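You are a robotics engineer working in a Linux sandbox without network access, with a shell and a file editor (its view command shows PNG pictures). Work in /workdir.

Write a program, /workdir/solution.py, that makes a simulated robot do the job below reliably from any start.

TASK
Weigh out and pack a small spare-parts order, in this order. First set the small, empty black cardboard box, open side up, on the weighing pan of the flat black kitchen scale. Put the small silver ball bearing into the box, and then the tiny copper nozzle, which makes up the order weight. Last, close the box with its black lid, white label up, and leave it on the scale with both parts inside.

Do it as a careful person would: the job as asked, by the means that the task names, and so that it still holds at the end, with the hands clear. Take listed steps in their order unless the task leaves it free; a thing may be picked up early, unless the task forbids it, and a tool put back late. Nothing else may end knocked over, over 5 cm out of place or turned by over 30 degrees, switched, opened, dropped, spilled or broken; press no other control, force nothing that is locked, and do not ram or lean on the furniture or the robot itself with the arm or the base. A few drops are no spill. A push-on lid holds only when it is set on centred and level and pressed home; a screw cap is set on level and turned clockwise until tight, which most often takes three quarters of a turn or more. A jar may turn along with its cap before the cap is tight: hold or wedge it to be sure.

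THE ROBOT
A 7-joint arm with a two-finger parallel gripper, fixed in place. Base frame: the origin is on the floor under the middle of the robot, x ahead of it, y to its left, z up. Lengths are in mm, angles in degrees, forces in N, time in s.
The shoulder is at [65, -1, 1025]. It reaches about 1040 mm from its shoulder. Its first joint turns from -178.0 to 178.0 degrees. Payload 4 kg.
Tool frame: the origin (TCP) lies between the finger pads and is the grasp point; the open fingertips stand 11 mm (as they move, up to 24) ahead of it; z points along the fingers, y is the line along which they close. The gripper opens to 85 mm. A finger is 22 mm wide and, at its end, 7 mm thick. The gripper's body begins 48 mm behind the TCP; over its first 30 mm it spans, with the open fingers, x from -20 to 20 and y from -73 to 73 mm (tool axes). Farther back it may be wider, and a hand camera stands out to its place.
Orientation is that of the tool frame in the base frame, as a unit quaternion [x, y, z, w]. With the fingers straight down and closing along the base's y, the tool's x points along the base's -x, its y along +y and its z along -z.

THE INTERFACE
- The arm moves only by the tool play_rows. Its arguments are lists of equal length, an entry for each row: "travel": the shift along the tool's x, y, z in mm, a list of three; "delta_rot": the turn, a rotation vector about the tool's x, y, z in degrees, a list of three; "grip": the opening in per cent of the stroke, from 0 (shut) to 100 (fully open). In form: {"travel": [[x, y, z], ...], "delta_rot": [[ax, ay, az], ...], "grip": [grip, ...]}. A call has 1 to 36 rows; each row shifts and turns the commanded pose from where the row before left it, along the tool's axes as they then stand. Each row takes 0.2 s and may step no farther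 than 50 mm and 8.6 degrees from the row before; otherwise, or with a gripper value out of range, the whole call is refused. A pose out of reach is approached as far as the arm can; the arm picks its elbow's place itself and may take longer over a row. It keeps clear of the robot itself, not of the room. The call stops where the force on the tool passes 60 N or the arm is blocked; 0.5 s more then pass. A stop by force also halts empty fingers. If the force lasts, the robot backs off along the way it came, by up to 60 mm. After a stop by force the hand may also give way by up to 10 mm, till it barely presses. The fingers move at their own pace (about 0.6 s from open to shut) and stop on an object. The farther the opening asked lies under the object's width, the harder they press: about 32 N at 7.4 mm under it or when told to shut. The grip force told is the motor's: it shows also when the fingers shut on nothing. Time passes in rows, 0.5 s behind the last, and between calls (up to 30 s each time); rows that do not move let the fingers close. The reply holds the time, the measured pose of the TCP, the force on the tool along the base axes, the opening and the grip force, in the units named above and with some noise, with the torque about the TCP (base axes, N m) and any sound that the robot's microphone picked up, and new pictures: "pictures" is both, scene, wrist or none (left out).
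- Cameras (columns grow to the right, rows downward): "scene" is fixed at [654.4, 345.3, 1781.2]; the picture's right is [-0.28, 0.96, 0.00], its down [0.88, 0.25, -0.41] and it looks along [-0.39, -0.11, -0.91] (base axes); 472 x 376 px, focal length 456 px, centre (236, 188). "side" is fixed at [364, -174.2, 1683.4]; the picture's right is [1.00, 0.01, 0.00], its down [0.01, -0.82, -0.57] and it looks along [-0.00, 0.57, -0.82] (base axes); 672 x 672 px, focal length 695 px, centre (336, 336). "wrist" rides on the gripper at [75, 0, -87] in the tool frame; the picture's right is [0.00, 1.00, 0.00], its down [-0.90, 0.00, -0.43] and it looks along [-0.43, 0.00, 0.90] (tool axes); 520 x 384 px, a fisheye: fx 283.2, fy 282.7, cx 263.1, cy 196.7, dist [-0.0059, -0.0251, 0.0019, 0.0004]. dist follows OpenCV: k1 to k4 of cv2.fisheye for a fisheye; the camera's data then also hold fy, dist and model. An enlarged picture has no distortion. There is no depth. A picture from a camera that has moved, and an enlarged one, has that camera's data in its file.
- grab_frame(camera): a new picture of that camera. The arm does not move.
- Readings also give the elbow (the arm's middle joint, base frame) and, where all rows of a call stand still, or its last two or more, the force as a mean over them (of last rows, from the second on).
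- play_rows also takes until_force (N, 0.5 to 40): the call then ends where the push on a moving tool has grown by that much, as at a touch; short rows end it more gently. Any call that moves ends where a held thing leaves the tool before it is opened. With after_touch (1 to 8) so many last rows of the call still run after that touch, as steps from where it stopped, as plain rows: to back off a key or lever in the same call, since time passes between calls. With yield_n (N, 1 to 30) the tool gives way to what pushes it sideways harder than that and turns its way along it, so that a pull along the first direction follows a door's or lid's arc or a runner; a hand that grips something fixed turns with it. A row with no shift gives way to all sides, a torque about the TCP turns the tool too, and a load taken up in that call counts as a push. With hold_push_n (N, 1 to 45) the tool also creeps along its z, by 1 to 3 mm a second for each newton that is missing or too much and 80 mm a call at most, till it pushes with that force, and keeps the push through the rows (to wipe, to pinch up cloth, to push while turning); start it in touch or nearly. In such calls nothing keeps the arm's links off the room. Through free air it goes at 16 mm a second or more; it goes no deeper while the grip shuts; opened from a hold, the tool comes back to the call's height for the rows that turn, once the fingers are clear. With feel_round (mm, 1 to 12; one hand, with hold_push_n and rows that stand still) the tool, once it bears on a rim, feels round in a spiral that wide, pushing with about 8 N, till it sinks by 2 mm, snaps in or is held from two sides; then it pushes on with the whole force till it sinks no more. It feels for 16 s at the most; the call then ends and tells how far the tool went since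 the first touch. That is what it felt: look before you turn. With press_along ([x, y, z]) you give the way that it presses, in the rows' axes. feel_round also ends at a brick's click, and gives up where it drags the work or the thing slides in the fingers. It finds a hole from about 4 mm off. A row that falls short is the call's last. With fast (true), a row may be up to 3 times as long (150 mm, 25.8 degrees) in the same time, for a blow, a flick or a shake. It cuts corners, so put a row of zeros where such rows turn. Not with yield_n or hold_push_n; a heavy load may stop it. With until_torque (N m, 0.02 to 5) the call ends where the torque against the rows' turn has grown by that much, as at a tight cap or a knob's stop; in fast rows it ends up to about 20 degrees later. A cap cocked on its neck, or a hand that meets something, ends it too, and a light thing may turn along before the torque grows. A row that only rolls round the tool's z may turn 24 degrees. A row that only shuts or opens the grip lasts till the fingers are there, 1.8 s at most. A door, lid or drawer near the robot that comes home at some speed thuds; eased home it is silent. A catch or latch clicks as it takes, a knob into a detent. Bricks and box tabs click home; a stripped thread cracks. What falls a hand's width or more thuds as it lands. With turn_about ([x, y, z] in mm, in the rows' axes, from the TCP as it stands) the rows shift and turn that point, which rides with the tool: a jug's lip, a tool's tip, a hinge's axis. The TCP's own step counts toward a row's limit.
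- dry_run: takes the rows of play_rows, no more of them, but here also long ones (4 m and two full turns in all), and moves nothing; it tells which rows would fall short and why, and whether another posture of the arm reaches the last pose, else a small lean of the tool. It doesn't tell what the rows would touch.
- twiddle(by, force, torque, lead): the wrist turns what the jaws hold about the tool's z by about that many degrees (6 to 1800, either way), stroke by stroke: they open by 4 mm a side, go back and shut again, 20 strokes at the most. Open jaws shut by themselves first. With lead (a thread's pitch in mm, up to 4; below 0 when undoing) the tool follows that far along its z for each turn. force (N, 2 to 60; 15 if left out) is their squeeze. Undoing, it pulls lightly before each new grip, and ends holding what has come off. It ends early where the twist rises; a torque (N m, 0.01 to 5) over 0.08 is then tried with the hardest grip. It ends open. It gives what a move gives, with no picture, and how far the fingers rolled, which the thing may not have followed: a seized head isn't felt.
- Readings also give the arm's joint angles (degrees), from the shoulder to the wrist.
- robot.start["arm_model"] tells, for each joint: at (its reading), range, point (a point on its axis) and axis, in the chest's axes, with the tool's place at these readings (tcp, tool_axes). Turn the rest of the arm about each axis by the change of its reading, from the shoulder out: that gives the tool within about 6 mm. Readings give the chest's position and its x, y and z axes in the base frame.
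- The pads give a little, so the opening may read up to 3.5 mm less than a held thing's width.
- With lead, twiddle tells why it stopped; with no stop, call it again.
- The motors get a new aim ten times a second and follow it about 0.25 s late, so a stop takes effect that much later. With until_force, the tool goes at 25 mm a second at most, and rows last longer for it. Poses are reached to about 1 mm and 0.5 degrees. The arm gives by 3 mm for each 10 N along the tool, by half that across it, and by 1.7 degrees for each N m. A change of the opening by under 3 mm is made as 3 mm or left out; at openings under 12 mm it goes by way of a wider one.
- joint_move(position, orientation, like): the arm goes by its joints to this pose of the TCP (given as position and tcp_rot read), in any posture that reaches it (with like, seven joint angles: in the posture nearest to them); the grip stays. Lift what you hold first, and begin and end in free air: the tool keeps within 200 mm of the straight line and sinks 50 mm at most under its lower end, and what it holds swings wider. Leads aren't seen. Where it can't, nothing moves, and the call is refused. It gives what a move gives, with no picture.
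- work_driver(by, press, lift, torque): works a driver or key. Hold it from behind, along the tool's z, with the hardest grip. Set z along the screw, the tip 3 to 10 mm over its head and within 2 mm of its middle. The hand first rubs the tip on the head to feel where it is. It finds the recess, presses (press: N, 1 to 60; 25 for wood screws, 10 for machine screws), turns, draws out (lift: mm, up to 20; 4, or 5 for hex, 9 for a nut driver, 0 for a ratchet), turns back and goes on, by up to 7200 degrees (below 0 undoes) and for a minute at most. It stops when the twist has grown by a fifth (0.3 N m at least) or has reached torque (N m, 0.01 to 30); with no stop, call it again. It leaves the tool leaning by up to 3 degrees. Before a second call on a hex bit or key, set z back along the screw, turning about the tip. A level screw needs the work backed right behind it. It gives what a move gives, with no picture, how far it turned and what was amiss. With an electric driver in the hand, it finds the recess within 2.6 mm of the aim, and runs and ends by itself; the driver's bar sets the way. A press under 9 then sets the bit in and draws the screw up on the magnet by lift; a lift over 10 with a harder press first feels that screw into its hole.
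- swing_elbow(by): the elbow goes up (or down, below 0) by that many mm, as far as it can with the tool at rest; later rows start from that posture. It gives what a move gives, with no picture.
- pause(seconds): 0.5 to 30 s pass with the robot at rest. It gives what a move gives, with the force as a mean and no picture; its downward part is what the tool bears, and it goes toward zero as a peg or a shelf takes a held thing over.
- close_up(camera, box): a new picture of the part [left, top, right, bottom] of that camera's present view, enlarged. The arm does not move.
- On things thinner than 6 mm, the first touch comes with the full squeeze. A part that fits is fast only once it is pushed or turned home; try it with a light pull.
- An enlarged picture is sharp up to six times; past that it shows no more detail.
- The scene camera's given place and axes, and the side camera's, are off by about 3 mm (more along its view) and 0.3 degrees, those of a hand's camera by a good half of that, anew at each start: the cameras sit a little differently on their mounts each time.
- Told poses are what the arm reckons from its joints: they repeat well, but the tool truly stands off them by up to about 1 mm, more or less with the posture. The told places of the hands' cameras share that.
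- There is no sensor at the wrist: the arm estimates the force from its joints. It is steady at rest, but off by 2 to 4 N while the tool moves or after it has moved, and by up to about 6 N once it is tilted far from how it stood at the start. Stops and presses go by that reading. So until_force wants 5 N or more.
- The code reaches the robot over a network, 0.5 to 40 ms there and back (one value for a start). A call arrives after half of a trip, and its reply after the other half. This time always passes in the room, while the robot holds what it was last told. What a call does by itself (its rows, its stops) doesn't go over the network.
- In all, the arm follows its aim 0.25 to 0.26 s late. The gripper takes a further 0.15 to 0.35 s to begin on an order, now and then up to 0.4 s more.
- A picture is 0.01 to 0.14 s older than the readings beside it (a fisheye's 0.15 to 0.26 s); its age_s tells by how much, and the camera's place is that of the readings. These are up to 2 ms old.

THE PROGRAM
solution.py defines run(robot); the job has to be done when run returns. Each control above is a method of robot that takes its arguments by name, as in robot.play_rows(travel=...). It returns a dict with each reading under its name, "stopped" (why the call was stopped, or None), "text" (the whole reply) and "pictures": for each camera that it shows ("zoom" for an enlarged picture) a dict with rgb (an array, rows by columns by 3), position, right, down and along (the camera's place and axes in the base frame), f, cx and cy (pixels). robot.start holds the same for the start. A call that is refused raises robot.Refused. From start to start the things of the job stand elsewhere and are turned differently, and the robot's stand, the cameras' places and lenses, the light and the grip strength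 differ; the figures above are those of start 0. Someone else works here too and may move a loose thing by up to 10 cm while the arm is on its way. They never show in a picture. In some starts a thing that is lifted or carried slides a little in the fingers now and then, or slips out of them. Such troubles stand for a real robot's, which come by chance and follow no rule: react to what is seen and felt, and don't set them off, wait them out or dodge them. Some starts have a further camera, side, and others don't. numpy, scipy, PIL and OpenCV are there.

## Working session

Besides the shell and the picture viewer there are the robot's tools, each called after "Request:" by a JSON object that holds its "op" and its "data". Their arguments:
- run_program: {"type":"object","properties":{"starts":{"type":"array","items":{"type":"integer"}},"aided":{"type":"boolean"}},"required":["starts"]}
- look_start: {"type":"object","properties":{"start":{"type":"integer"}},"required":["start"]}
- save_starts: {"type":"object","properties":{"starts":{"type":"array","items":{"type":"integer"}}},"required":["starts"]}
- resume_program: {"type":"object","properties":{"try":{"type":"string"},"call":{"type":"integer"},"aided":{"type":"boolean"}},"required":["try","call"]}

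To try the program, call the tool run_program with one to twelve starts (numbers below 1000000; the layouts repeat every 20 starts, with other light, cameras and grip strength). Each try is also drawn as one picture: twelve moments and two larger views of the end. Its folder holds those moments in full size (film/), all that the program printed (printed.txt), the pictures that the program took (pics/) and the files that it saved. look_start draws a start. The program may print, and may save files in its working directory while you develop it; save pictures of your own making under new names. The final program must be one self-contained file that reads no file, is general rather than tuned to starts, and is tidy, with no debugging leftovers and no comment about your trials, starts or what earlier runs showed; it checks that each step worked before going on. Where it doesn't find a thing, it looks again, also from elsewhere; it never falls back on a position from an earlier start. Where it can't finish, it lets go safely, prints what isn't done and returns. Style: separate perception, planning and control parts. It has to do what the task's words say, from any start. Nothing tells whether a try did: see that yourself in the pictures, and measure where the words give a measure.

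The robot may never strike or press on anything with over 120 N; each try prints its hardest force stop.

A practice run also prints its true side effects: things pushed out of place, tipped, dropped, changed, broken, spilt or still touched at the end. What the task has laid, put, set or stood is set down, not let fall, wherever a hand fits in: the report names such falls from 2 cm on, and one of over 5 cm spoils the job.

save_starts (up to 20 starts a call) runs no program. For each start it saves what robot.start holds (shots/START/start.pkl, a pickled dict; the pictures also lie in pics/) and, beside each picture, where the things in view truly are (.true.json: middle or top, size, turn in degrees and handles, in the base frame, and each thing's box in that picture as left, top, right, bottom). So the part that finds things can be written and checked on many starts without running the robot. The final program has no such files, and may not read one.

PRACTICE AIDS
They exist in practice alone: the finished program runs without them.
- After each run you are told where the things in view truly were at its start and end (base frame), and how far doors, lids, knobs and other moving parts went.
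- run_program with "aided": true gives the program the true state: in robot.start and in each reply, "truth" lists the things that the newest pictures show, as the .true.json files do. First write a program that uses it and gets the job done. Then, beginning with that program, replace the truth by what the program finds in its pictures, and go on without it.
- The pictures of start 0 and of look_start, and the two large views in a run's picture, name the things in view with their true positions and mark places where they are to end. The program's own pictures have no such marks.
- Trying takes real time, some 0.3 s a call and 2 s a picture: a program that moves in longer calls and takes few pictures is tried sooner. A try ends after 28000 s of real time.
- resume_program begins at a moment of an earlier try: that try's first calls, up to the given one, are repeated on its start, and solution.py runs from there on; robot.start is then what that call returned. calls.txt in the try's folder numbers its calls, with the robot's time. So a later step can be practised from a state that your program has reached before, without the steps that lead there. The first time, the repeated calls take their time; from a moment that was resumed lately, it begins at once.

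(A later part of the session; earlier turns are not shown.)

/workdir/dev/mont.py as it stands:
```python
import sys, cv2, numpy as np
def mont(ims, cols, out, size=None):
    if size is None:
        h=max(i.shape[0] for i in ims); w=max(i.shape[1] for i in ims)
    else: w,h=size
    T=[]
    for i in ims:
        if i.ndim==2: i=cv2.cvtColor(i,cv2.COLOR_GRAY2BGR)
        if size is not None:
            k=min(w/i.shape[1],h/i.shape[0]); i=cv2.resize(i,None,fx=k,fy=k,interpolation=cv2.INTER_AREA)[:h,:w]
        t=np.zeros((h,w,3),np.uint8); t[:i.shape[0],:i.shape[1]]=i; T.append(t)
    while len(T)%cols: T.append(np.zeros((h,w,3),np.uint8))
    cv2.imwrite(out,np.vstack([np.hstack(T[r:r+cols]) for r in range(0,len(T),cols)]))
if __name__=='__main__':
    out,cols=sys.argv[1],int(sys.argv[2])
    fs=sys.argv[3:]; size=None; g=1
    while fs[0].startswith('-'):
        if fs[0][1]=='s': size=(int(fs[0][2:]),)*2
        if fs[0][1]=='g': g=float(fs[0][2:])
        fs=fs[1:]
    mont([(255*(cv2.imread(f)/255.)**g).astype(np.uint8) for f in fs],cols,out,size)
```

Request:
{"op": "run_program", "data": {"starts": [0,1,2,3,4,5], "aided": true}}

```text
start 0: the program ran to its end; ended at 86 s after 70 calls; force stops 0; side effects: none; picture: runs/005_start0/film.png
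truly, at the start (base frame, mm): nozzle box middle [331.0, 342.0, 887.0], turned -33.0 degrees; kitchen scale pan top [409.0, 508.0, 898.0], turned -45.0 degrees; ball bearing middle [581.0, 100.0, 883.0], turned -64.0 degrees; copper nozzle middle [605.0, 151.0, 886.0], turned -85.0 degrees; nozzle box lid middle [536.0, 199.0, 886.0], turned 132.0 degrees; kitchen scale tare button middle [374.0, 395.0, 899.0], slid to -0.0 (shut 0.0, open 2.0); kitchen scale middle [396.0, 495.0, 889.0], turned -45.0 degrees
truly, at the end (base frame, mm): nozzle box middle [407.0, 507.0, 905.0], turned 45.0 degrees; kitchen scale pan top [409.0, 508.0, 898.0], turned -45.0 degrees; ball bearing middle [404.0, 509.0, 903.0], turned -66.0 degrees; copper nozzle middle [420.0, 516.0, 906.0], turned -76.0 degrees; nozzle box lid middle [407.0, 507.0, 908.0], turned -135.0 degrees; kitchen scale middle [396.0, 495.0, 889.0], turned -45.0 degrees; kitchen scale tare button middle [374.0, 395.0, 899.0], slid to -0.0 (shut 0.0, open 2.0); frame corner screw middle [317.0, 701.0, 902.0], turned to 0.0 degrees (shut 0.0, open 1440.0); frame corner middle [354.0, 708.0, 889.0], turned -45.0 degrees; steel parts dish middle [686.0, 495.0, 901.0], turned -45.0 degrees; orange test cube middle [665.0, 643.0, 890.0], turned 5.0 degrees; white test cube middle [706.0, 621.0, 890.0], turned -20.0 degrees; glass wash jar middle [226.0, 820.0, 925.0], turned -45.0 degrees; filament dryer cord middle [649.0, 778.0, 891.0]; filament dryer dial middle [477.0, 873.0, 923.0], turned to 0.0 degrees (shut 0.0, open 180.0); spares case latch middle [768.0, 301.0, 965.0], slid to 0.0 (shut 0.0, open 26.0)
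truly, parts that move: kitchen scale tare button slides from 0 (shut) to 2 (open) mm: -0 at the start, -0 to -0 on the way, -0 at the end; spares case latch slides from 0 (shut) to 26 (open) mm: 0 at the start, 0 to 0 on the way, 0 at the end; spares case lid turns from 0 (shut) to 96 (open) degrees: -0 at the start, -0 to -0 on the way, -0 at the end; frame corner screw turns from 0 (shut) to 1440 (open) degrees: 0 at the start, 0 to 0 on the way, 0 at the end; printer door turns from 0 (shut) to 100 (open) degrees: 57.1 at the start, 57.1 to 57.1 on the way, 57.1 at the end; filament dryer dial turns from 0 (shut) to 180 (open) degrees: 0 at the start, 0 to 0 on the way, 0 at the end
 [-0.4  0.2 21.7] [404.0, 509.0, 928.0] -65.0 0
go [403.1 508.7 932.3] -45 -> [404.4, 508.6, 931.6] -44.92 w 22.0 18.0 F [0.5, -0.6, 2.9]  t 43.6 []
jaws 25 -> [404.4, 508.5, 931.6] w 25.3 0.0 F [0.6, -0.6, 3.0] None t 44.9
go [403.1 508.7 965. ] -45 -> [404.3, 508.5, 964.8] -44.92 w 25.3 0.0 F [2.0, 0.6, -0.3]  t 46.0 []
jaws 85 -> [404.2, 508.7, 964.7] w 84.7 0.0 F [1.6, 0.7, 0.3] None t 47.3
go [605. 151. 960.] 45 -> [606.0, 150.4, 959.7] 44.77 w 25.6 0.0 F [1.5, 2.5, 1.2]  t 50.7 []
go [601.5 147.5 910.1] 45 -> [602.5, 147.1, 910.1] 44.77 w 25.6 0.1 F [1.3, 0.6, 1.3]  t 52.1 []
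jaws 3 -> [602.5, 147.0, 910.2] w 7.2 29.1 F [1.1, 0.5, 1.4] None t 53.5
   REL noz_grip [ 3.2 -1.1 24.2] [604.0, 150.0, 886.0] -79.0 1
go [605. 151. 950.] 45 -> [605.9, 150.8, 950.3] 44.77 w 7.2 28.9 F [1.1, -1.8, 0.3]  t 54.6 []
   REL noz_held [ 3.7 -0.8 24.3] [608.0, 154.0, 926.0] -78.0 1
go [416.9 512.7 950. ] 45 -> [418.2, 512.6, 949.6] 44.67 w 6.8 29.0 F [1.2, -0.7, 0.6]  t 58.6 []
   REL noz_carried [ 3.7 -1.3 25.6] [420.0, 516.0, 924.0] -76.0 1
go [416.9 512.7 932.8] 45 -> [417.6, 512.6, 932.9] 44.77 w 6.8 29.2 F [1.6, 1.3, 2.5]  t 61.6 []
jaws 11 -> [417.7, 512.6, 932.8] w 10.8 0.1 F [1.5, 1.3, 2.7] None t 62.8
go [416.9 512.7 965. ] 45 -> [417.8, 512.7, 964.8] 44.77 w 10.8 0.1 F [1.0, 0.4, 0.3]  t 63.9 []
jaws 85 -> [417.8, 512.8, 964.8] w 85.1 0.0 F [1.0, 0.2, 0.6] None t 65.2
go [505. 242. 960.] -48.0 -> [505.4, 241.8, 960.4] -48.16 w 65.2 0.0 F [1.1, 0.5, 2.4]  t 68.6 []
go [505.  242.  904.5] -48.0 -> [505.4, 241.6, 904.3] -48.16 w 65.2 0.0 F [0.8, 1.7, 2.5]  t 70.0 []
jaws 40 -> [505.4, 241.8, 905.4] w 44.1 14.9 F [0.8, 1.1, 4.0] None t 71.6
   REL lid_grip [-0.3  0.3 19.4] [505.0, 242.0, 886.0] 132.0 0
go [505. 242. 950.] -48.0 -> [505.6, 241.9, 951.2] -48.01 w 44.1 15.1 F [2.0, 0.6, 0.3]  t 73.0 []
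   REL lid_held [-0.4  0.4 19.2] [505.0, 242.0, 932.0] 132.0 0
go [407. 507. 950.] 45.0 -> [407.3, 507.1, 950.1] 45.03 w 44.1 15.0 F [0.8, 0.0, 1.2]  t 76.2 []
   REL lid_carried [ 0.4 -0.8 19.1] [407.0, 508.0, 931.0] -135.0 0
go [407.  507.  918.5] 45.0 -> [407.7, 506.8, 927.6] 45.03 w 44.8 18.2 F [1.9, 1.3, 3.0] stopped in row 29: the force on the tool t 82.6 []
   REL lid_on [-0.3 -0.5 19.6] [407.0, 507.0, 908.0] -135.0 0
jaws 60 -> [407.6, 506.8, 927.5] w 60.4 0.0 F [2.0, 1.3, 1.9] None t 83.8
go [407. 507. 965.] 45.0 -> [407.7, 507.1, 964.7] 44.92 w 60.4 0.1 F [2.7, 1.1, -1.1]  t 84.9 []
jaws 85 -> [407.7, 507.1, 964.6] w 85.1 0.1 F [2.8, 1.0, -0.8] None t 86.0

start 1: the program ran to its end; ended at 79 s after 70 calls; force stops 0; side effects: none; picture: runs/005_start1/film.png
truly, at the start (base frame, mm): nozzle box middle [477.0, 169.0, 887.0], turned -19.0 degrees; kitchen scale pan top [444.0, 473.0, 898.0], turned -45.0 degrees; ball bearing middle [622.0, 144.0, 883.0], turned -8.0 degrees; copper nozzle middle [550.0, 231.0, 886.0], turned -136.0 degrees; nozzle box lid middle [369.0, 276.0, 886.0], turned 32.0 degrees; kitchen scale tare button middle [409.0, 360.0, 899.0], slid to -0.0 (shut 0.0, open 2.0); kitchen scale middle [431.0, 460.0, 889.0], turned -45.0 degrees
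truly, at the end (base frame, mm): nozzle box middle [477.0, 169.0, 887.0], turned -19.0 degrees; kitchen scale pan top [444.0, 473.0, 898.0], turned -45.0 degrees; ball bearing middle [622.0, 144.0, 883.0], turned -8.0 degrees; copper nozzle middle [550.0, 231.0, 886.0], turned -136.0 degrees; nozzle box lid middle [369.0, 276.0, 886.0], turned 32.0 degrees; kitchen scale tare button middle [409.0, 360.0, 899.0], slid to -0.0 (shut 0.0, open 2.0)
truly, parts that move: kitchen scale tare button slides from 0 (shut) to 2 (open) mm: -0 at the start, -0 to -0 on the way, -0 at the end; spares case latch slides from 0 (shut) to 26 (open) mm: 0 at the start, 0 to 0 on the way, 0 at the end; frame corner screw turns from 0 (shut) to 1440 (open) degrees: 0 at the start, 0 to 0 on the way, 0 at the end; spares case lid turns from 0 (shut) to 96 (open) degrees: -0 at the start, -0 to -0 on the way, -0 at the end; printer door turns from 0 (shut) to 100 (open) degrees: 57.1 at the start, 57.1 to 57.1 on the way, 57.1 at the end
] [622.0, 144.0, 883.0] -8.0 0
go [472.1 169.7 932.3] -45 -> [430.2, -8.6, 931.4] -61.08 w 17.2 0.1 F [0.2, -1.0, -0.1]  t 40.7 []
jaws 25 -> [430.2, -8.5, 931.4] w 25.4 0.1 F [0.2, -1.0, 0.0] None t 41.8
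go [472.1 169.7 965. ] -45 -> [429.6, -8.6, 964.7] -61.08 w 25.4 0.0 F [-0.3, -2.3, -1.8]  t 42.9 []
jaws 85 -> [429.6, -8.7, 964.5] w 84.6 0.0 F [-0.4, -2.3, -1.9] None t 44.2
go [550. 231. 960.] 45 -> [521.6, 29.0, 959.8] 28.96 w 25.0 0.0 F [-0.4, -1.3, -0.7]  t 47.6 []
go [546.5 227.5 910.1] 45 -> [516.8, 26.0, 910.4] 28.96 w 25.0 0.0 F [-0.4, -2.1, -0.7]  t 48.9 []
jaws 3 -> [516.8, 26.1, 910.4] w 3.9 0.1 F [-0.3, -1.9, -0.7] None t 50.2
   REL noz_grip [ 128.2 -163.1   25.3] [550.0, 231.0, 886.0] -136.0 0
go [550. 231. 950.] 45 -> [521.5, 29.0, 950.4] 28.96 w 3.9 0.0 F [0.6, -0.7, -1.1]  t 51.4 []
   REL noz_held [ 122.6 -162.7   65.3] [550.0, 231.0, 886.0] -136.0 0
go [486.9 174.7 950. ] 45 -> [444.8, -8.1, 949.5] 28.96 w 3.9 0.2 F [-0.8, -0.6, -0.4]  t 52.8 []
   REL noz_carried [ 207.4 -158.1   65.3] [550.0, 231.0, 886.0] -136.0 0
go [486.9 174.7 932.8] 45 -> [445.2, -7.5, 933.3] 28.96 w 3.9 0.1 F [-0.3, -0.8, 1.3]  t 55.7 []
jaws 11 -> [445.2, -7.6, 933.4] w 10.9 0.1 F [-0.2, -0.7, 1.3] None t 57.0
go [486.9 174.7 965. ] 45 -> [445.2, -7.6, 965.1] 28.96 w 10.9 0.0 F [-0.9, -0.4, -1.5]  t 58.1 []
jaws 85 -> [445.3, -7.5, 965.0] w 85.0 0.1 F [-0.8, -0.5, -1.5] None t 59.7
go [369. 276. 960.] 32.0 -> [359.7, 121.7, 960.6] 16.21 w 65.1 0.1 F [0.3, -2.0, 0.4]  t 61.4 []
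go [369.  276.  904.5] 32.0 -> [360.2, 122.8, 905.5] 16.32 w 65.1 0.1 F [-0.2, -1.5, 0.5]  t 62.8 []
jaws 40 -> [360.1, 122.9, 905.6] w 40.2 0.1 F [-0.2, -0.2, 0.2] None t 63.9
   REL lid_grip [  51.6 -144.5   19.3] [369.0, 276.0, 886.0] 32.0 0
go [369. 276. 950.] 32.0 -> [360.1, 121.8, 950.6] 16.21 w 40.2 0.1 F [-0.1, -1.4, -2.0]  t 65.2 []
   REL lid_held [  51.5 -145.7   64.4] [369.0, 276.0, 886.0] 32.0 0
go [477. 169. 950.] -19.0 -> [434.6, -10.4, 950.1] -35.02 w 40.2 0.0 F [0.1, -0.6, -0.4]  t 67.4 []
   REL lid_carried [-218.1 -196.6   64.8] [369.0, 276.0, 886.0] 32.0 0
go [477.  169.  918.5] -19.0 -> [434.2, -9.8, 917.7] -34.91 w 40.2 0.1 F [0.2, 0.0, 0.7]  t 74.4 []
   REL lid_on [-217.1 -196.9   32.4] [369.0, 276.0, 886.0] 32.0 0
jaws 60 -> [434.2, -9.8, 917.8] w 60.1 0.0 F [0.3, 0.1, 0.7] None t 75.9
go [477. 169. 965.] -19.0 -> [434.3, -10.0, 965.2] -34.91 w 60.1 0.2 F [-0.6, -0.4, -1.2]  t 77.2 []
jaws 85 -> [434.3, -10.0, 965.1] w 85.0 0.0 F [-0.7, -0.4, -1.1] None t 78.5

start 2: the program ran to its end; ended at 87 s after 74 calls; force stops 0; side effects: none; picture: runs/005_start2/film.png
truly, at the start (base frame, mm): nozzle box middle [543.0, 83.0, 887.0], turned -39.0 degrees; kitchen scale pan top [409.0, 437.0, 898.0], turned -45.0 degrees; ball bearing middle [605.0, 322.0, 883.0], turned 165.0 degrees; copper nozzle middle [245.0, 334.0, 886.0], turned -156.0 degrees; nozzle box lid middle [409.0, 164.0, 886.0], turned 74.0 degrees; kitchen scale tare button middle [374.0, 325.0, 899.0], slid to -0.0 (shut 0.0, open 2.0)
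truly, at the end (base frame, mm): nozzle box middle [409.0, 436.0, 905.0], turned 45.0 degrees; kitchen scale pan top [409.0, 437.0, 898.0], turned -45.0 degrees; ball bearing middle [404.0, 438.0, 903.0], turned 162.0 degrees; copper nozzle middle [421.0, 445.0, 906.0], turned -146.0 degrees; nozzle box lid middle [408.0, 436.0, 908.0], turned 45.0 degrees; kitchen scale middle [396.0, 424.0, 889.0], turned -45.0 degrees; kitchen scale tare button middle [374.0, 325.0, 899.0], slid to -0.0 (shut 0.0, open 2.0); frame corner screw middle [317.0, 631.0, 902.0], turned to 0.0 degrees (shut 0.0, open 1440.0); frame corner middle [354.0, 637.0, 889.0], turned -45.0 degrees; steel parts dish middle [686.0, 424.0, 901.0], turned -45.0 degrees; glass wash jar middle [226.0, 750.0, 925.0], turned -45.0 degrees; spares case latch middle [768.0, 230.0, 965.0], slid to 0.0 (shut 0.0, open 26.0)
truly, parts that move: kitchen scale tare button slides from 0 (shut) to 2 (open) mm: -0 at the start, -0 to -0 on the way, -0 at the end; spares case latch slides from 0 (shut) to 26 (open) mm: 0 at the start, 0 to 0 on the way, 0 at the end; spares case lid turns from 0 (shut) to 96 (open) degrees: -0 at the start, -0 to -0 on the way, -0 at the end; frame corner screw turns from 0 (shut) to 1440 (open) degrees: 0 at the start, 0 to 0 on the way, 0 at the end; filament dryer dial turns from 0 (shut) to 180 (open) degrees: 0 at the start, 0 to 0 on the way, 0 at the end; printer door turns from 0 (shut) to 100 (open) degrees: 57.1 at the start, 57.1 to 57.1 on the way, 57.1 at the end
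.0, 438.0, 927.0] 164.0 0
go [404.1 437.7 932.3] -45 -> [405.0, 438.0, 932.1] -45.28 w 21.6 19.7 F [-1.3, 0.6, -0.2]  t 46.8 []
jaws 25 -> [405.0, 438.0, 932.2] w 24.8 0.1 F [-1.3, 0.6, 0.0] None t 48.2
go [404.1 437.7 965. ] -45 -> [404.3, 437.9, 965.4] -45.28 w 24.8 0.1 F [-0.4, 0.2, 1.4]  t 49.3 []
jaws 85 -> [404.4, 438.0, 965.2] w 84.8 0.1 F [-1.2, 0.4, 1.0] None t 50.8
go [245. 334. 960.] 45 -> [245.1, 334.4, 960.0] 44.77 w 24.8 0.1 F [-0.5, -0.4, 0.6]  t 54.2 []
go [241.5 330.5 910.1] 45 -> [241.6, 330.8, 909.7] 44.77 w 24.8 0.0 F [-1.2, 0.3, 1.5]  t 55.6 []
jaws 3 -> [241.4, 330.6, 910.5] w 8.1 39.0 F [-1.2, -0.6, 0.9] None t 56.7
   REL noz_grip [ 4.2 -0.5 24.5] [244.0, 334.0, 886.0] -155.0 2
go [245. 334. 950.] 45 -> [245.5, 334.1, 950.5] 44.77 w 8.1 38.2 F [-0.7, 0.4, -0.1]  t 57.9 []
   REL noz_held [ 3.7 -0.2 24.5] [248.0, 337.0, 926.0] -155.0 2
go [417.9 441.7 950. ] 45 -> [417.6, 441.8, 949.9] 44.77 w 8.1 38.6 F [-0.6, 1.7, 0.6]  t 60.2 []
   REL noz_carried [ 4.6  0.2 24.9] [421.0, 445.0, 925.0] -155.0 1
go [417.9 441.7 932.8] 45 -> [418.1, 441.7, 933.4] 44.77 w 8.1 38.9 F [-1.5, -0.1, -0.4]  t 63.2 []
jaws 11 -> [418.2, 441.7, 933.4] w 11.1 0.0 F [-1.5, -0.1, -0.3] None t 64.3
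go [417.9 441.7 965. ] 45 -> [417.3, 441.6, 965.8] 44.77 w 11.1 0.1 F [-0.5, 0.3, 0.9]  t 65.4 []
jaws 85 -> [417.3, 441.6, 965.7] w 85.3 0.1 F [-0.6, 0.3, 1.1] None t 67.1
go [409. 164. 960.] 74.0 -> [408.7, 163.5, 960.6] 73.99 w 65.1 0.0 F [-0.8, 0.3, 0.5]  t 69.5 []
go [409.  164.  904.5] 74.0 -> [408.9, 163.7, 905.0] 73.99 w 65.1 0.1 F [-1.1, -0.1, -0.8]  t 70.9 []
jaws 40 -> [408.9, 163.7, 905.0] w 44.0 17.3 F [-1.1, -0.1, -0.8] None t 72.2
   REL lid_grip [ 0.  -0.9 19. ] [408.0, 164.0, 886.0] 74.0 0
go [409. 164. 950.] 74.0 -> [408.7, 164.6, 951.1] 73.99 w 44.0 17.0 F [-1.3, 0.3, -0.3]  t 73.6 []
   REL lid_held [ 0.2 -0.8 18.1] [408.0, 165.0, 933.0] 74.0 0
go [408. 436. 950.] 45.0 -> [407.8, 436.9, 950.6] 45.03 w 44.0 17.1 F [-1.0, -0.7, 0.7]  t 76.5 []
   REL lid_carried [ 0.2  0.  18.6] [408.0, 437.0, 932.0] 45.0 0
go [408.  436.  918.5] 45.0 -> [408.6, 436.2, 926.7] 45.03 w 45.1 20.9 F [-0.9, -0.3, 1.6] stopped in row 30: the force on the tool t 83.1 []
   REL lid_on [-0.7 -0.2 18.7] [408.0, 436.0, 908.0] 45.0 0
jaws 60 -> [408.6, 436.2, 926.7] w 60.5 0.1 F [-1.0, -0.1, 0.9] None t 84.2
go [408. 436. 965.] 45.0 -> [407.8, 436.3, 965.2] 45.03 w 60.5 0.1 F [-1.0, 0.8, 0.3]  t 85.4 []
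jaws 85 -> [407.8, 436.3, 965.1] w 85.3 0.0 F [-0.4, 0.8, 1.2] None t 86.7

start 3: the program ran to its end; ended at 82 s after 70 calls; force stops 0; side effects: none; picture: runs/005_start3/film.png
truly, at the start (base frame, mm): nozzle box middle [486.0, 372.0, 887.0], turned 155.0 degrees; kitchen scale pan top [444.0, 543.0, 898.0], turned -45.0 degrees; ball bearing middle [515.0, 310.0, 883.0], turned -47.0 degrees; copper nozzle middle [558.0, 501.0, 886.0], turned -29.0 degrees; nozzle box lid middle [616.0, 256.0, 886.0], turned 81.0 degrees; kitchen scale tare button middle [409.0, 431.0, 899.0], slid to -0.0 (shut 0.0, open 2.0); kitchen scale middle [431.0, 531.0, 889.0], turned -45.0 degrees
truly, at the end (base frame, mm): nozzle box middle [444.0, 542.0, 905.0], turned -135.0 degrees; kitchen scale pan top [444.0, 543.0, 898.0], turned -45.0 degrees; ball bearing middle [439.0, 543.0, 903.0], turned -48.0 degrees; copper nozzle middle [558.0, 501.0, 886.0], turned -29.0 degrees; nozzle box lid middle [616.0, 256.0, 886.0], turned 81.0 degrees; kitchen scale middle [431.0, 531.0, 889.0], turned -45.0 degrees; kitchen scale tare button middle [409.0, 431.0, 899.0], slid to -0.0 (shut 0.0, open 2.0); frame corner screw middle [352.0, 737.0, 902.0], turned to 0.0 degrees (shut 0.0, open 1440.0); frame corner middle [389.0, 744.0, 889.0], turned -45.0 degrees; steel parts dish middle [721.0, 531.0, 901.0], turned -45.0 degrees; glass wash jar middle [261.0, 856.0, 925.0], turned -45.0 degrees; empty spool middle [297.0, 983.0, 903.0], turned -37.0 degrees
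truly, parts that move: kitchen scale tare button slides from 0 (shut) to 2 (open) mm: -0 at the start, -0 to -0 on the way, -0 at the end; frame corner screw turns from 0 (shut) to 1440 (open) degrees: 0 at the start, 0 to 0 on the way, 0 at the end; spares case lid turns from 0 (shut) to 96 (open) degrees: -0 at the start, -0 to -0 on the way, -0 at the end; spares case latch slides from 0 (shut) to 26 (open) mm: 0 at the start, 0 to 0 on the way, 0 at the end; printer door turns from 0 (shut) to 100 (open) degrees: 57.1 at the start, 57.1 to 57.1 on the way, 57.1 at the end; filament dryer dial turns from 0 (shut) to 180 (open) degrees: 0 at the start, 0 to 0 on the way, 0 at the end
, 543.8, 931.9] -44.92 w 22.1 17.4 F [-0.6, 0.0, 1.0]  t 41.6 []
jaws 25 -> [439.3, 543.7, 931.8] w 24.9 0.1 F [-0.5, 0.1, 1.2] None t 42.7
go [439.1 543.7 965. ] -45 -> [439.2, 543.6, 964.8] -44.92 w 24.9 0.1 F [0.3, -0.2, 0.8]  t 43.8 []
jaws 85 -> [439.4, 543.4, 964.7] w 85.1 0.0 F [0.4, -0.4, 0.8] None t 45.3
go [558. 501. 960.] 45 -> [532.5, 508.3, 960.1] 26.24 w 25.2 0.0 F [-0.4, -0.3, 1.1]  t 48.2 []
go [554.5 497.5 910.1] 45 -> [528.8, 508.5, 921.0] 26.35 w 26.0 1.6 F [0.7, 0.4, 11.4]  t 49.7 []
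jaws 3 -> [529.5, 506.7, 921.8] w 0.0 23.1 F [0.6, -0.4, 14.2] None t 51.8
   REL noz_grip [22.4 17.9 36.1] [558.0, 501.0, 886.0] -29.0 0
go [558. 501. 950.] 45 -> [532.2, 507.9, 944.5] 26.35 w 2.0 0.1 F [-0.9, 1.1, 1.5] stopped in row 3: the held thing left th t 52.9 []
   REL noz_held [19.8 17.6 58.6] [558.0, 501.0, 886.0] -29.0 0
go [453.9 548.7 950. ] 45 -> [456.1, 577.2, 949.8] 26.24 w 2.0 0.0 F [0.0, -1.1, 0.8]  t 55.6 []
   REL noz_carried [ 56.9 113.3  64.6] [558.0, 501.0, 886.0] -29.0 0
go [453.9 548.7 932.8] 45 -> [456.8, 576.7, 937.1] 26.35 w 0.0 23.2 F [0.5, -0.3, 1.9] stopped in row 12: the force on the tool t 58.8 []
jaws 11 -> [456.6, 576.7, 937.4] w 10.9 0.1 F [0.1, 0.4, 1.7] None t 59.9
go [453.9 548.7 965. ] 45 -> [454.7, 575.0, 963.9] 26.35 w 10.9 0.2 F [-0.7, -1.2, -0.1]  t 61.8 []
jaws 85 -> [455.0, 575.0, 963.8] w 85.1 0.1 F [-0.4, -0.9, -0.4] None t 63.6
go [616. 256. 960.] 81.0 -> [515.8, 247.6, 957.4] 62.1 w 65.2 0.2 F [-0.5, 0.2, 1.1]  t 66.7 []
go [616.  256.  904.5] 81.0 -> [516.9, 248.2, 901.2] 62.1 w 65.2 0.0 F [0.1, 0.0, 0.8]  t 68.0 []
jaws 40 -> [517.2, 248.5, 902.7] w 40.3 1.0 F [0.1, 0.5, 3.3] None t 69.3
   REL lid_grip [52.6 83.8 17.4] [616.0, 256.0, 886.0] 81.0 0
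go [616. 256. 950.] 81.0 -> [516.3, 247.4, 947.3] 62.1 w 40.0 0.1 F [0.4, -1.3, 0.5]  t 70.7 []
   REL lid_held [53.4 83.9 62.4] [616.0, 256.0, 886.0] 81.0 0
go [444. 542. 950.] 45.0 -> [444.5, 574.1, 948.8] 26.35 w 40.0 0.1 F [0.5, -0.4, 0.1]  t 74.4 []
   REL lid_carried [ 11.9 361.5  60.8] [616.0, 256.0, 886.0] 81.0 0
go [444.  542.  918.5] 45.0 -> [444.6, 573.6, 935.4] 26.49 w 40.3 0.3 F [0.3, 0.1, 1.7] stopped in row 19: the force on the tool t 78.8 []
   REL lid_on [ 11.2 360.9  48.2] [616.0, 256.0, 886.0] 81.0 0
jaws 60 -> [444.5, 573.6, 935.3] w 60.5 0.1 F [0.6, 0.4, 0.6] None t 79.9
go [444. 542. 965.] 45.0 -> [445.2, 573.5, 964.7] 26.35 w 60.5 0.1 F [0.3, -0.4, 1.3]  t 80.9 []
jaws 85 -> [444.9, 573.7, 964.1] w 85.1 0.0 F [0.4, -1.2, 0.2] None t 82.2

start 4: the program ran to its end; ended at 81 s after 70 calls; force stops 0; side effects: none; picture: runs/005_start4/film.png
truly, at the start (base frame, mm): nozzle box middle [641.0, 82.0, 887.0], turned 173.0 degrees; kitchen scale pan top [444.0, 473.0, 898.0], turned -45.0 degrees; ball bearing middle [525.0, 359.0, 883.0], turned 149.0 degrees; copper nozzle middle [438.0, 284.0, 886.0], turned 18.0 degrees; nozzle box lid middle [620.0, 352.0, 886.0], turned -37.0 degrees; kitchen scale tare button middle [409.0, 360.0, 899.0], slid to -0.0 (shut 0.0, open 2.0); kitchen scale middle [431.0, 460.0, 889.0], turned -45.0 degrees
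truly, at the end (base frame, mm): nozzle box middle [444.0, 472.0, 905.0], turned -135.0 degrees; kitchen scale pan top [444.0, 473.0, 898.0], turned -45.0 degrees; ball bearing middle [439.0, 473.0, 903.0], turned 148.0 degrees; copper nozzle middle [459.0, 481.0, 906.0], turned 24.0 degrees; nozzle box lid middle [445.0, 471.0, 913.0], turned 45.0 degrees; kitchen scale middle [431.0, 460.0, 889.0], turned -45.0 degrees; kitchen scale tare button middle [409.0, 360.0, 899.0], slid to -0.0 (shut 0.0, open 2.0); frame corner screw middle [352.0, 666.0, 902.0], turned to 0.0 degrees (shut 0.0, open 1440.0); frame corner middle [390.0, 673.0, 889.0], turned -45.0 degrees; steel parts dish middle [721.0, 460.0, 901.0], turned -45.0 degrees; glass wash jar middle [261.0, 785.0, 925.0], turned -45.0 degrees; spares case latch middle [803.0, 266.0, 965.0], slid to 0.0 (shut 0.0, open 26.0)
truly, parts that move: kitchen scale tare button slides from 0 (shut) to 2 (open) mm: -0 at the start, -0 to -0 on the way, -0 at the end; spares case latch slides from 0 (shut) to 26 (open) mm: 0 at the start, 0 to 0 on the way, 0 at the end; frame corner screw turns from 0 (shut) to 1440 (open) degrees: 0 at the start, 0 to 0 on the way, 0 at the end; spares case lid turns from 0 (shut) to 96 (open) degrees: -0 at the start, -0 to -0 on the way, -0 at the end; printer door turns from 0 (shut) to 100 (open) degrees: 57.1 at the start, 57.1 to 57.1 on the way, 57.1 at the end; filament dryer dial turns from 0 (shut) to 180 (open) degrees: 0 at the start, 0 to 0 on the way, 0 at the end
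39.0, 474.0, 927.0] 149.0 0
go [440.1 473.7 932.3] -45 -> [440.6, 473.0, 932.1] -45.03 w 22.1 18.7 F [-2.3, -0.2, 0.9]  t 42.1 []
jaws 25 -> [440.6, 473.0, 932.1] w 25.2 0.1 F [-2.3, -0.2, 1.1] None t 43.4
go [440.1 473.7 965. ] -45 -> [440.7, 472.6, 964.5] -45.03 w 25.2 0.1 F [-1.8, 1.3, -0.6]  t 44.5 []
jaws 85 -> [440.5, 472.9, 965.0] w 84.8 0.0 F [-1.9, 1.0, -1.3] None t 45.8
go [438. 284. 960.] 45 -> [438.1, 283.3, 960.2] 44.92 w 24.9 0.2 F [-0.9, 2.3, -0.6]  t 49.2 []
go [434.5 280.5 910.1] 45 -> [433.9, 279.7, 909.9] 44.92 w 24.9 0.1 F [-1.4, 0.6, 0.2]  t 50.6 []
jaws 3 -> [434.2, 279.7, 909.9] w 8.1 27.1 F [-2.5, 0.1, 0.2] None t 51.9
   REL noz_grip [ 6.5  0.4 23.9] [439.0, 284.0, 886.0] 18.0 0
go [438. 284. 950.] 45 -> [438.3, 283.3, 950.2] 44.92 w 8.1 26.7 F [-2.7, 0.4, -1.0]  t 53.1 []
   REL noz_held [ 6.7  0.  24.2] [443.0, 288.0, 926.0] 18.0 0
go [453.9 477.7 950. ] 45 -> [454.3, 476.9, 949.6] 44.92 w 8.1 26.2 F [-1.2, 0.4, -0.6]  t 55.2 []
   REL noz_carried [ 6.3  0.4 23.6] [459.0, 481.0, 926.0] 18.0 0
go [453.9 477.7 932.8] 45 -> [454.2, 476.8, 933.0] 44.92 w 8.1 27.3 F [-1.6, 0.2, 2.5]  t 58.2 []
jaws 11 -> [454.2, 476.8, 932.9] w 10.4 0.1 F [-1.5, 0.1, 2.2] None t 59.4
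go [453.9 477.7 965. ] 45 -> [454.1, 476.8, 965.9] 44.92 w 10.4 0.0 F [-1.2, 1.0, -1.1]  t 60.5 []
jaws 85 -> [454.2, 476.8, 965.5] w 85.1 0.1 F [-1.5, 0.6, -0.8] None t 62.0
go [620. 352. 960.] -37.0 -> [620.1, 350.5, 959.4] -36.98 w 65.2 0.1 F [-1.5, 1.6, 0.3]  t 65.2 []
go [620.  352.  904.5] -37.0 -> [620.2, 351.1, 903.8] -36.98 w 65.2 0.1 F [-0.9, 0.2, 1.6]  t 66.6 []
jaws 40 -> [620.2, 351.1, 903.9] w 44.5 17.0 F [-0.9, 0.2, 1.6] None t 68.1
   REL lid_grip [-0.   0.2 17.9] [620.0, 351.0, 886.0] -37.0 0
go [620. 352. 950.] -37.0 -> [619.7, 350.9, 949.5] -36.98 w 44.5 17.2 F [-1.2, -0.5, -1.4]  t 69.5 []
   REL lid_held [ 0.2 -0.3 17.5] [620.0, 351.0, 932.0] -37.0 0
go [444. 472. 950.] 45.0 -> [444.2, 470.7, 949.8] 44.92 w 44.5 16.9 F [-1.2, 0.5, 0.3]  t 72.4 []
   REL lid_carried [ 0.1 -0.3 17.8] [444.0, 471.0, 932.0] 44.0 0
go [444.  472.  918.5] 45.0 -> [444.7, 471.4, 936.4] 44.77 w 44.5 17.3 F [-1.5, 0.5, 3.0] stopped in row 19: the force on the tool t 76.8 []
   REL lid_on [-0.   0.5 17.4] [445.0, 471.0, 919.0] 44.0 0
jaws 60 -> [444.6, 471.3, 935.9] w 60.5 0.0 F [-1.6, 0.7, 1.4] None t 78.2
go [444. 472. 965.] 45.0 -> [443.9, 470.8, 964.9] 44.77 w 60.5 0.0 F [-2.2, 1.8, 0.1]  t 79.1 []
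jaws 85 -> [444.4, 471.2, 964.8] w 85.1 0.0 F [-1.6, 0.8, -1.4] None t 80.9

start 5: the program ran to its end; ended at 79 s after 70 calls; force stops 0; side effects: none; picture: runs/005_start5/film.png
truly, at the start (base frame, mm): nozzle box middle [570.0, 445.0, 887.0], turned 61.0 degrees; kitchen scale pan top [409.0, 508.0, 898.0], turned -45.0 degrees; ball bearing middle [404.0, 312.0, 883.0], turned -51.0 degrees; copper nozzle middle [556.0, 147.0, 886.0], turned -97.0 degrees; nozzle box lid middle [477.0, 202.0, 886.0], turned 71.0 degrees; kitchen scale tare button middle [374.0, 395.0, 899.0], slid to -0.0 (shut 0.0, open 2.0); kitchen scale middle [396.0, 495.0, 889.0], turned -45.0 degrees
truly, at the end (base frame, mm): nozzle box middle [410.0, 508.0, 905.0], turned 45.0 degrees; kitchen scale pan top [409.0, 508.0, 898.0], turned -45.0 degrees; ball bearing middle [405.0, 509.0, 903.0], turned -53.0 degrees; copper nozzle middle [425.0, 517.0, 906.0], turned -91.0 degrees; nozzle box lid middle [412.0, 507.0, 913.0], turned 45.0 degrees; kitchen scale middle [396.0, 495.0, 889.0], turned -45.0 degrees; kitchen scale tare button middle [374.0, 395.0, 899.0], slid to -0.0 (shut 0.0, open 2.0); frame corner screw middle [317.0, 702.0, 902.0], turned to 0.0 degrees (shut 0.0, open 1440.0); frame corner middle [354.0, 708.0, 889.0], turned -45.0 degrees; steel parts dish middle [686.0, 495.0, 901.0], turned -45.0 degrees; glass wash jar middle [226.0, 820.0, 925.0], turned -45.0 degrees; spares case latch middle [768.0, 301.0, 965.0], slid to 0.0 (shut 0.0, open 26.0)
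truly, parts that move: kitchen scale tare button slides from 0 (shut) to 2 (open) mm: -0 at the start, -0 to -0 on the way, -0 at the end; spares case latch slides from 0 (shut) to 26 (open) mm: 0 at the start, 0 to 0 on the way, 0 at the end; spares case lid turns from 0 (shut) to 96 (open) degrees: -0 at the start, -0 to -0 on the way, -0 at the end; frame corner screw turns from 0 (shut) to 1440 (open) degrees: 0 at the start, 0 to 0 on the way, 0 at the end; printer door turns from 0 (shut) to 100 (open) degrees: 57.1 at the start, 57.1 to 57.1 on the way, 57.1 at the end; filament dryer dial turns from 0 (shut) to 180 (open) degrees: 0 at the start, 0 to 0 on the way, 0 at the end
3 22.1] [405.0, 509.0, 927.0] -52.0 0
go [405.1 508.7 932.3] -45 -> [405.2, 508.6, 931.5] -45.03 w 21.6 19.8 F [0.5, 2.3, -0.8]  t 39.6 []
jaws 25 -> [405.3, 508.5, 931.7] w 24.8 0.0 F [0.7, 2.4, -0.7] None t 41.0
go [405.1 508.7 965. ] -45 -> [405.8, 508.5, 965.2] -45.03 w 24.8 0.1 F [0.4, 0.8, -1.3]  t 42.1 []
jaws 85 -> [405.8, 508.6, 964.9] w 85.2 0.0 F [0.3, 0.9, -1.2] None t 43.6
go [556. 147. 960.] 45 -> [555.8, 147.0, 960.8] 45.13 w 25.6 0.1 F [-1.7, 1.3, 0.1]  t 47.0 []
go [552.5 143.5 910.1] 45 -> [552.3, 143.1, 910.5] 45.13 w 25.6 0.0 F [-0.9, 1.8, 0.4]  t 48.3 []
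jaws 3 -> [552.4, 143.1, 910.8] w 7.9 29.0 F [-0.9, 2.0, 0.6] None t 49.6
   REL noz_grip [ 5.4 -0.2 24.8] [556.0, 147.0, 886.0] -96.0 3
go [556. 147. 950.] 45 -> [555.8, 146.8, 950.6] 45.13 w 7.9 28.4 F [-1.9, 1.0, -1.4]  t 50.8 []
   REL noz_held [ 5.3  0.7 24.6] [560.0, 150.0, 926.0] -96.0 3
go [419.9 513.7 950. ] 45 -> [420.4, 513.0, 949.2] 45.03 w 7.9 28.4 F [-0.5, 0.8, -0.8]  t 54.6 []
   REL noz_carried [ 5.5 -0.4 24.2] [424.0, 517.0, 925.0] -96.0 3
go [419.9 513.7 932.8] 45 -> [420.7, 513.4, 933.4] 45.03 w 7.9 28.0 F [0.3, 1.4, 0.3]  t 57.5 []
jaws 11 -> [420.8, 513.4, 933.4] w 10.3 0.0 F [0.3, 1.4, 0.6] None t 58.5
go [419.9 513.7 965. ] 45 -> [420.6, 513.5, 965.8] 45.03 w 10.3 0.1 F [-0.3, 2.0, -0.5]  t 59.6 []
jaws 85 -> [420.3, 513.6, 965.8] w 85.2 0.1 F [-0.2, 2.1, -0.5] None t 61.1
go [477. 202. 960.] 71.0 -> [477.5, 201.6, 961.3] 70.72 w 65.2 0.0 F [-0.4, 3.2, -0.5]  t 63.7 []
go [477.  202.  904.5] 71.0 -> [478.1, 201.7, 904.9] 70.72 w 65.2 0.1 F [-1.3, 2.2, 0.3]  t 65.0 []
jaws 40 -> [477.7, 201.5, 905.2] w 43.9 15.1 F [-1.0, 2.5, -0.2] None t 66.4
   REL lid_grip [ 0.6  0.1 18.2] [478.0, 202.0, 887.0] 71.0 1
go [477. 202. 950.] 71.0 -> [477.2, 201.7, 951.2] 70.78 w 43.9 15.3 F [-1.0, 1.4, -1.0]  t 67.7 []
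   REL lid_held [ 0.2 -0.3 18.2] [477.0, 202.0, 933.0] 71.0 1
go [410. 508. 950.] 45.0 -> [410.3, 507.3, 950.4] 45.03 w 43.9 15.7 F [-1.0, 1.1, 1.0]  t 71.1 []
   REL lid_carried [ 0.9 -0.  18.4] [411.0, 508.0, 932.0] 45.0 1
go [410.  508.  918.5] 45.0 -> [410.8, 507.4, 937.7] 45.03 w 43.9 15.4 F [-0.2, 1.1, 0.8] stopped in row 21: the force on the tool t 75.8 []
   REL lid_on [ 0.5 -0.3 18.7] [411.0, 508.0, 919.0] 45.0 1
jaws 60 -> [410.8, 507.3, 937.2] w 60.4 0.0 F [0.2, 1.1, -0.5] None t 77.0
go [410. 508. 965.] 45.0 -> [411.0, 507.5, 964.4] 45.03 w 60.4 0.1 F [-2.2, 1.7, -1.9]  t 77.9 []
jaws 85 -> [411.0, 507.5, 964.4] w 85.2 0.1 F [-2.0, 1.8, -1.7] None t 79.0
```

```bash
cd /workdir; for d in $(ls -d runs/* | tail -6); do echo $d; grep -e REL -e MOVED -e stopped -e Error $d/printed.txt | cut -c1-150; done
```

```text
runs/005_start0
   REL box_grip [ 0.   0.6 17.1] [331.0, 342.0, 888.0] -33.0 0
   REL box_held [-0.7  0.8 17. ] [330.0, 342.0, 923.0] -33.0 0
   REL box_carried [-0.2 -0.6 17.4] [409.0, 508.0, 922.0] 45.0 0
go [409.  508.  917.2] 45 -> [409.4, 507.9, 923.3] 44.92 w 39.5 15.3 F [1.2, 0.3, 2.2] stopped in row 16: the force on the tool t 25.9 []
   REL brg_grip [-0.1 -0.2 21.8] [581.0, 100.0, 884.0] -65.0 0
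   REL brg_held [-0.1  0.4 22.5] [581.0, 100.0, 928.0] -65.0 0
   REL brg_carried [-0.4  0.2 21.7] [404.0, 509.0, 928.0] -65.0 0
   REL noz_grip [ 3.2 -1.1 24.2] [604.0, 150.0, 886.0] -79.0 1
   REL noz_held [ 3.7 -0.8 24.3] [608.0, 154.0, 926.0] -78.0 1
   REL noz_carried [ 3.7 -1.3 25.6] [420.0, 516.0, 924.0] -76.0 1
   REL lid_grip [-0.3  0.3 19.4] [505.0, 242.0, 886.0] 132.0 0
   REL lid_held [-0.4  0.4 19.2] [505.0, 242.0, 932.0] 132.0 0
   REL lid_carried [ 0.4 -0.8 19.1] [407.0, 508.0, 931.0] -135.0 0
go [407.  507.  918.5] 45.0 -> [407.7, 506.8, 927.6] 45.03 w 44.8 18.2 F [1.9, 1.3, 3.0] stopped in row 29: the force on the tool t 82.6 []
   REL lid_on [-0.3 -0.5 19.6] [407.0, 507.0, 908.0] -135.0 0
runs/005_start1
   REL box_grip [ -65.5 -106.7   17.8] [477.0, 169.0, 887.0] -19.0 0
   REL box_held [ -65.8 -106.6   53.1] [477.0, 169.0, 887.0] -19.0 0
   REL box_carried [-68.4 103.1  52.4] [477.0, 169.0, 887.0] -19.0 0
   REL brg_grip [-163.7 -153.2   23.3] [622.0, 144.0, 883.0] -8.0 0
   REL brg_held [-164.6 -153.5   67.4] [622.0, 144.0, 883.0] -8.0 0
   REL brg_carried [ -40.5 -242.2   67.6] [622.0, 144.0, 883.0] -8.0 0
   REL noz_grip [ 128.2 -163.1   25.3] [550.0, 231.0, 886.0] -136.0 0
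   REL noz_held [ 122.6 -162.7   65.3] [550.0, 231.0, 886.0] -136.0 0
   REL noz_carried [ 207.4 -158.1   65.3] [550.0, 231.0, 886.0] -136.0 0
   REL lid_grip [  51.6 -144.5   19.3] [369.0, 276.0, 886.0] 32.0 0
   REL lid_held [  51.5 -145.7   64.4] [369.0, 276.0, 886.0] 32.0 0
   REL lid_carried [-218.1 -196.6   64.8] [369.0, 276.0, 886.0] 32.0 0
   REL lid_on [-217.1 -196.9   32.4] [369.0, 276.0, 886.0] 32.0 0
runs/005_start2
   MOVED nozzle box [543.  83. 887.] [519. 150. 887.] -40.0
   MOVED nozzle box [519. 150. 887.] [512. 168. 887.] -40.0
   REL box_grip [ 0.3  0.8 17. ] [512.0, 167.0, 888.0] -40.0 0
   REL box_held [ 0.3  0.7 17.2] [512.0, 167.0, 923.0] -40.0 0
   REL box_carried [-0.1 -0.3 17.8] [409.0, 437.0, 922.0] 45.0 0
go [409.  437.  917.2] 45 -> [408.9, 437.1, 922.9] 44.67 w 39.2 17.3 F [-1.2, 0.4, 0.8] stopped in row 16: the force on the tool t 30.3 []
   REL brg_grip [-0.7  1.3 22.2] [604.0, 321.0, 884.0] 164.0 0
   REL brg_held [-1.3  0.5 22.6] [604.0, 322.0, 927.0] 164.0 0
   REL brg_carried [-0.9  1.  22.9] [403.0, 438.0, 927.0] 164.0 0
   REL noz_grip [ 4.2 -0.5 24.5] [244.0, 334.0, 886.0] -155.0 2
   REL noz_held [ 3.7 -0.2 24.5] [248.0, 337.0, 926.0] -155.0 2
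   REL noz_carried [ 4.6  0.2 24.9] [421.0, 445.0, 925.0] -155.0 1
   REL lid_grip [ 0.  -0.9 19. ] [408.0, 164.0, 886.0] 74.0 0
   REL lid_held [ 0.2 -0.8 18.1] [408.0, 165.0, 933.0] 74.0 0
   REL lid_carried [ 0.2  0.  18.6] [408.0, 437.0, 932.0] 45.0 0
go [408.  436.  918.5] 45.0 -> [408.6, 436.2, 926.7] 45.03 w 45.1 20.9 F [-0.9, -0.3, 1.6] stopped in row 30: the force on the tool t 83.1 []
   REL lid_on [-0.7 -0.2 18.7] [408.0, 436.0, 908.0] 45.0 0
runs/005_start3
   REL box_grip [-0.4  0.1 17.1] [486.0, 371.0, 888.0] 155.0 0
   REL box_held [ 0.2 -0.  17.9] [486.0, 371.0, 922.0] 155.0 0
   REL box_carried [-0.1 -0.9 17.8] [443.0, 543.0, 922.0] -135.0 0
go [444.  543.  917.2] 45 -> [444.2, 542.7, 923.2] 44.92 w 39.2 18.6 F [0.9, -0.2, 1.4] stopped in row 16: the force on the tool t 25.3 []
   REL brg_grip [-0.4 -0.3 22.6] [515.0, 310.0, 884.0] -47.0 0
   REL brg_held [-0.1  0.1 23.7] [515.0, 310.0, 927.0] -47.0 0
   REL brg_carried [-1.2  0.2 23.7] [439.0, 544.0, 926.0] -47.0 0
   REL noz_grip [22.4 17.9 36.1] [558.0, 501.0, 886.0] -29.0 0
go [558. 501. 950.] 45 -> [532.2, 507.9, 944.5] 26.35 w 2.0 0.1 F [-0.9, 1.1, 1.5] stopped in row 3: the held thing left th t 52.9 []
   REL noz_held [19.8 17.6 58.6] [558.0, 501.0, 886.0] -29.0 0
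   REL noz_carried [ 56.9 113.3  64.6] [558.0, 501.0, 886.0] -29.0 0
go [453.9 548.7 932.8] 45 -> [456.8, 576.7, 937.1] 26.35 w 0.0 23.2 F [0.5, -0.3, 1.9] stopped in row 12: the force on the tool t 58.8 []
   REL lid_grip [52.6 83.8 17.4] [616.0, 256.0, 886.0] 81.0 0
   REL lid_held [53.4 83.9 62.4] [616.0, 256.0, 886.0] 81.0 0
   REL lid_carried [ 11.9 361.5  60.8] [616.0, 256.0, 886.0] 81.0 0
go [444.  542.  918.5] 45.0 -> [444.6, 573.6, 935.4] 26.49 w 40.3 0.3 F [0.3, 0.1, 1.7] stopped in row 19: the force on the tool t 78.8 []
   REL lid_on [ 11.2 360.9  48.2] [616.0, 256.0, 886.0] 81.0 0
runs/005_start4
   REL box_grip [ 0.5  0.2 16.7] [641.0, 81.0, 888.0] 173.0 0
   REL box_held [ 1.2  0.4 17.4] [641.0, 80.0, 922.0] 173.0 0
   REL box_carried [ 0.9 -0.  17.4] [444.0, 473.0, 922.0] -135.0 0
go [444.  473.  917.2] 45 -> [444.2, 472.7, 922.6] 44.67 w 39.2 16.7 F [-0.8, 0.3, 1.3] stopped in row 16: the force on the tool t 26.1 []
   REL brg_grip [-1.  -0.1 22.1] [524.0, 359.0, 884.0] 149.0 0
   REL brg_held [-1.   0.  22.2] [525.0, 359.0, 928.0] 149.0 0
   REL brg_carried [-1.5 -0.1 22.3] [439.0, 474.0, 927.0] 149.0 0
   REL noz_grip [ 6.5  0.4 23.9] [439.0, 284.0, 886.0] 18.0 0
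   REL noz_held [ 6.7  0.  24.2] [443.0, 288.0, 926.0] 18.0 0
   REL noz_carried [ 6.3  0.4 23.6] [459.0, 481.0, 926.0] 18.0 0
   REL lid_grip [-0.   0.2 17.9] [620.0, 351.0, 886.0] -37.0 0
   REL lid_held [ 0.2 -0.3 17.5] [620.0, 351.0, 932.0] -37.0 0
   REL lid_carried [ 0.1 -0.3 17.8] [444.0, 471.0, 932.0] 44.0 0
go [444.  472.  918.5] 45.0 -> [444.7, 471.4, 936.4] 44.77 w 44.5 17.3 F [-1.5, 0.5, 3.0] stopped in row 19: the force on the tool t 76.8 []
   REL lid_on [-0.   0.5 17.4] [445.0, 471.0, 919.0] 44.0 0
runs/005_start5
   REL box_grip [ 0.6 -0.1 16.9] [570.0, 445.0, 888.0] 61.0 0
   REL box_held [ 0.5 -0.4 17.5] [570.0, 445.0, 922.0] 61.0 0
   REL box_carried [ 0.7 -0.3 17.4] [410.0, 508.0, 922.0] 45.0 0
go [409.  508.  917.2] 45 -> [409.3, 507.1, 922.6] 45.03 w 39.1 15.3 F [-1.5, 2.5, -0.3] stopped in row 16: the force on the tool t 23.9 []
   REL brg_grip [-0.5  0.  22.1] [404.0, 312.0, 884.0] -52.0 0
   REL brg_held [-0.4 -0.3 22. ] [404.0, 312.0, 929.0] -52.0 0
   REL brg_carried [-0.9 -0.3 22.1] [405.0, 509.0, 927.0] -52.0 0
   REL noz_grip [ 5.4 -0.2 24.8] [556.0, 147.0, 886.0] -96.0 3
   REL noz_held [ 5.3  0.7 24.6] [560.0, 150.0, 926.0] -96.0 3
   REL noz_carried [ 5.5 -0.4 24.2] [424.0, 517.0, 925.0] -96.0 3
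   REL lid_grip [ 0.6  0.1 18.2] [478.0, 202.0, 887.0] 71.0 1
   REL lid_held [ 0.2 -0.3 18.2] [477.0, 202.0, 933.0] 71.0 1
   REL lid_carried [ 0.9 -0.  18.4] [411.0, 508.0, 932.0] 45.0 1
go [410.  508.  918.5] 45.0 -> [410.8, 507.4, 937.7] 45.03 w 43.9 15.4 F [-0.2, 1.1, 0.8] stopped in row 21: the force on the tool t 75.8 []
   REL lid_on [ 0.5 -0.3 18.7] [411.0, 508.0, 919.0] 45.0 1
```

```bash
cd /workdir; head -3 runs/005_start1/printed.txt | cut -c1-200; grep -B1 -m1 '26.24' runs/005_start3/printed.txt | cut -c1-200; head -3 runs/005_start1/calls.txt; python3 dev/mont.py v/a.png 3 -s400 runs/005_start{0,2}/00[246]_survey.png runs/005_start3/00[135]_survey_w.png
```

```text
go [ 470.  310. 1200.] 40 -> [469.9, 309.3, 1201.0] 39.9 w 85.0 0.1 F [-1.6, -1.4, -0.1]  t 4.6 []
go [ 410.1  495.  1200. ] 45 -> [449.6, 374.0, 1200.0] 41.45 w 85.0 0.1 F [-0.6, -2.0, 0.0]  t 6.2 []
go [ 544.5  360.6 1200. ] 45 -> [576.4, 231.9, 1200.2] 41.69 w 85.0 0.0 F [-0.1, -1.2, -1.6]  t 8.2 []
jaws 85 -> [439.4, 543.4, 964.7] w 85.1 0.0 F [0.4, -0.4, 0.8] None t 45.3
go [558. 501. 960.] 45 -> [532.5, 508.3, 960.1] 26.24 w 25.2 0.0 F [-0.4, -0.3, 1.1]  t 48.2 []
1 4.6 s play_rows
2 6.2 s play_rows
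3 6.2 s close_up
```

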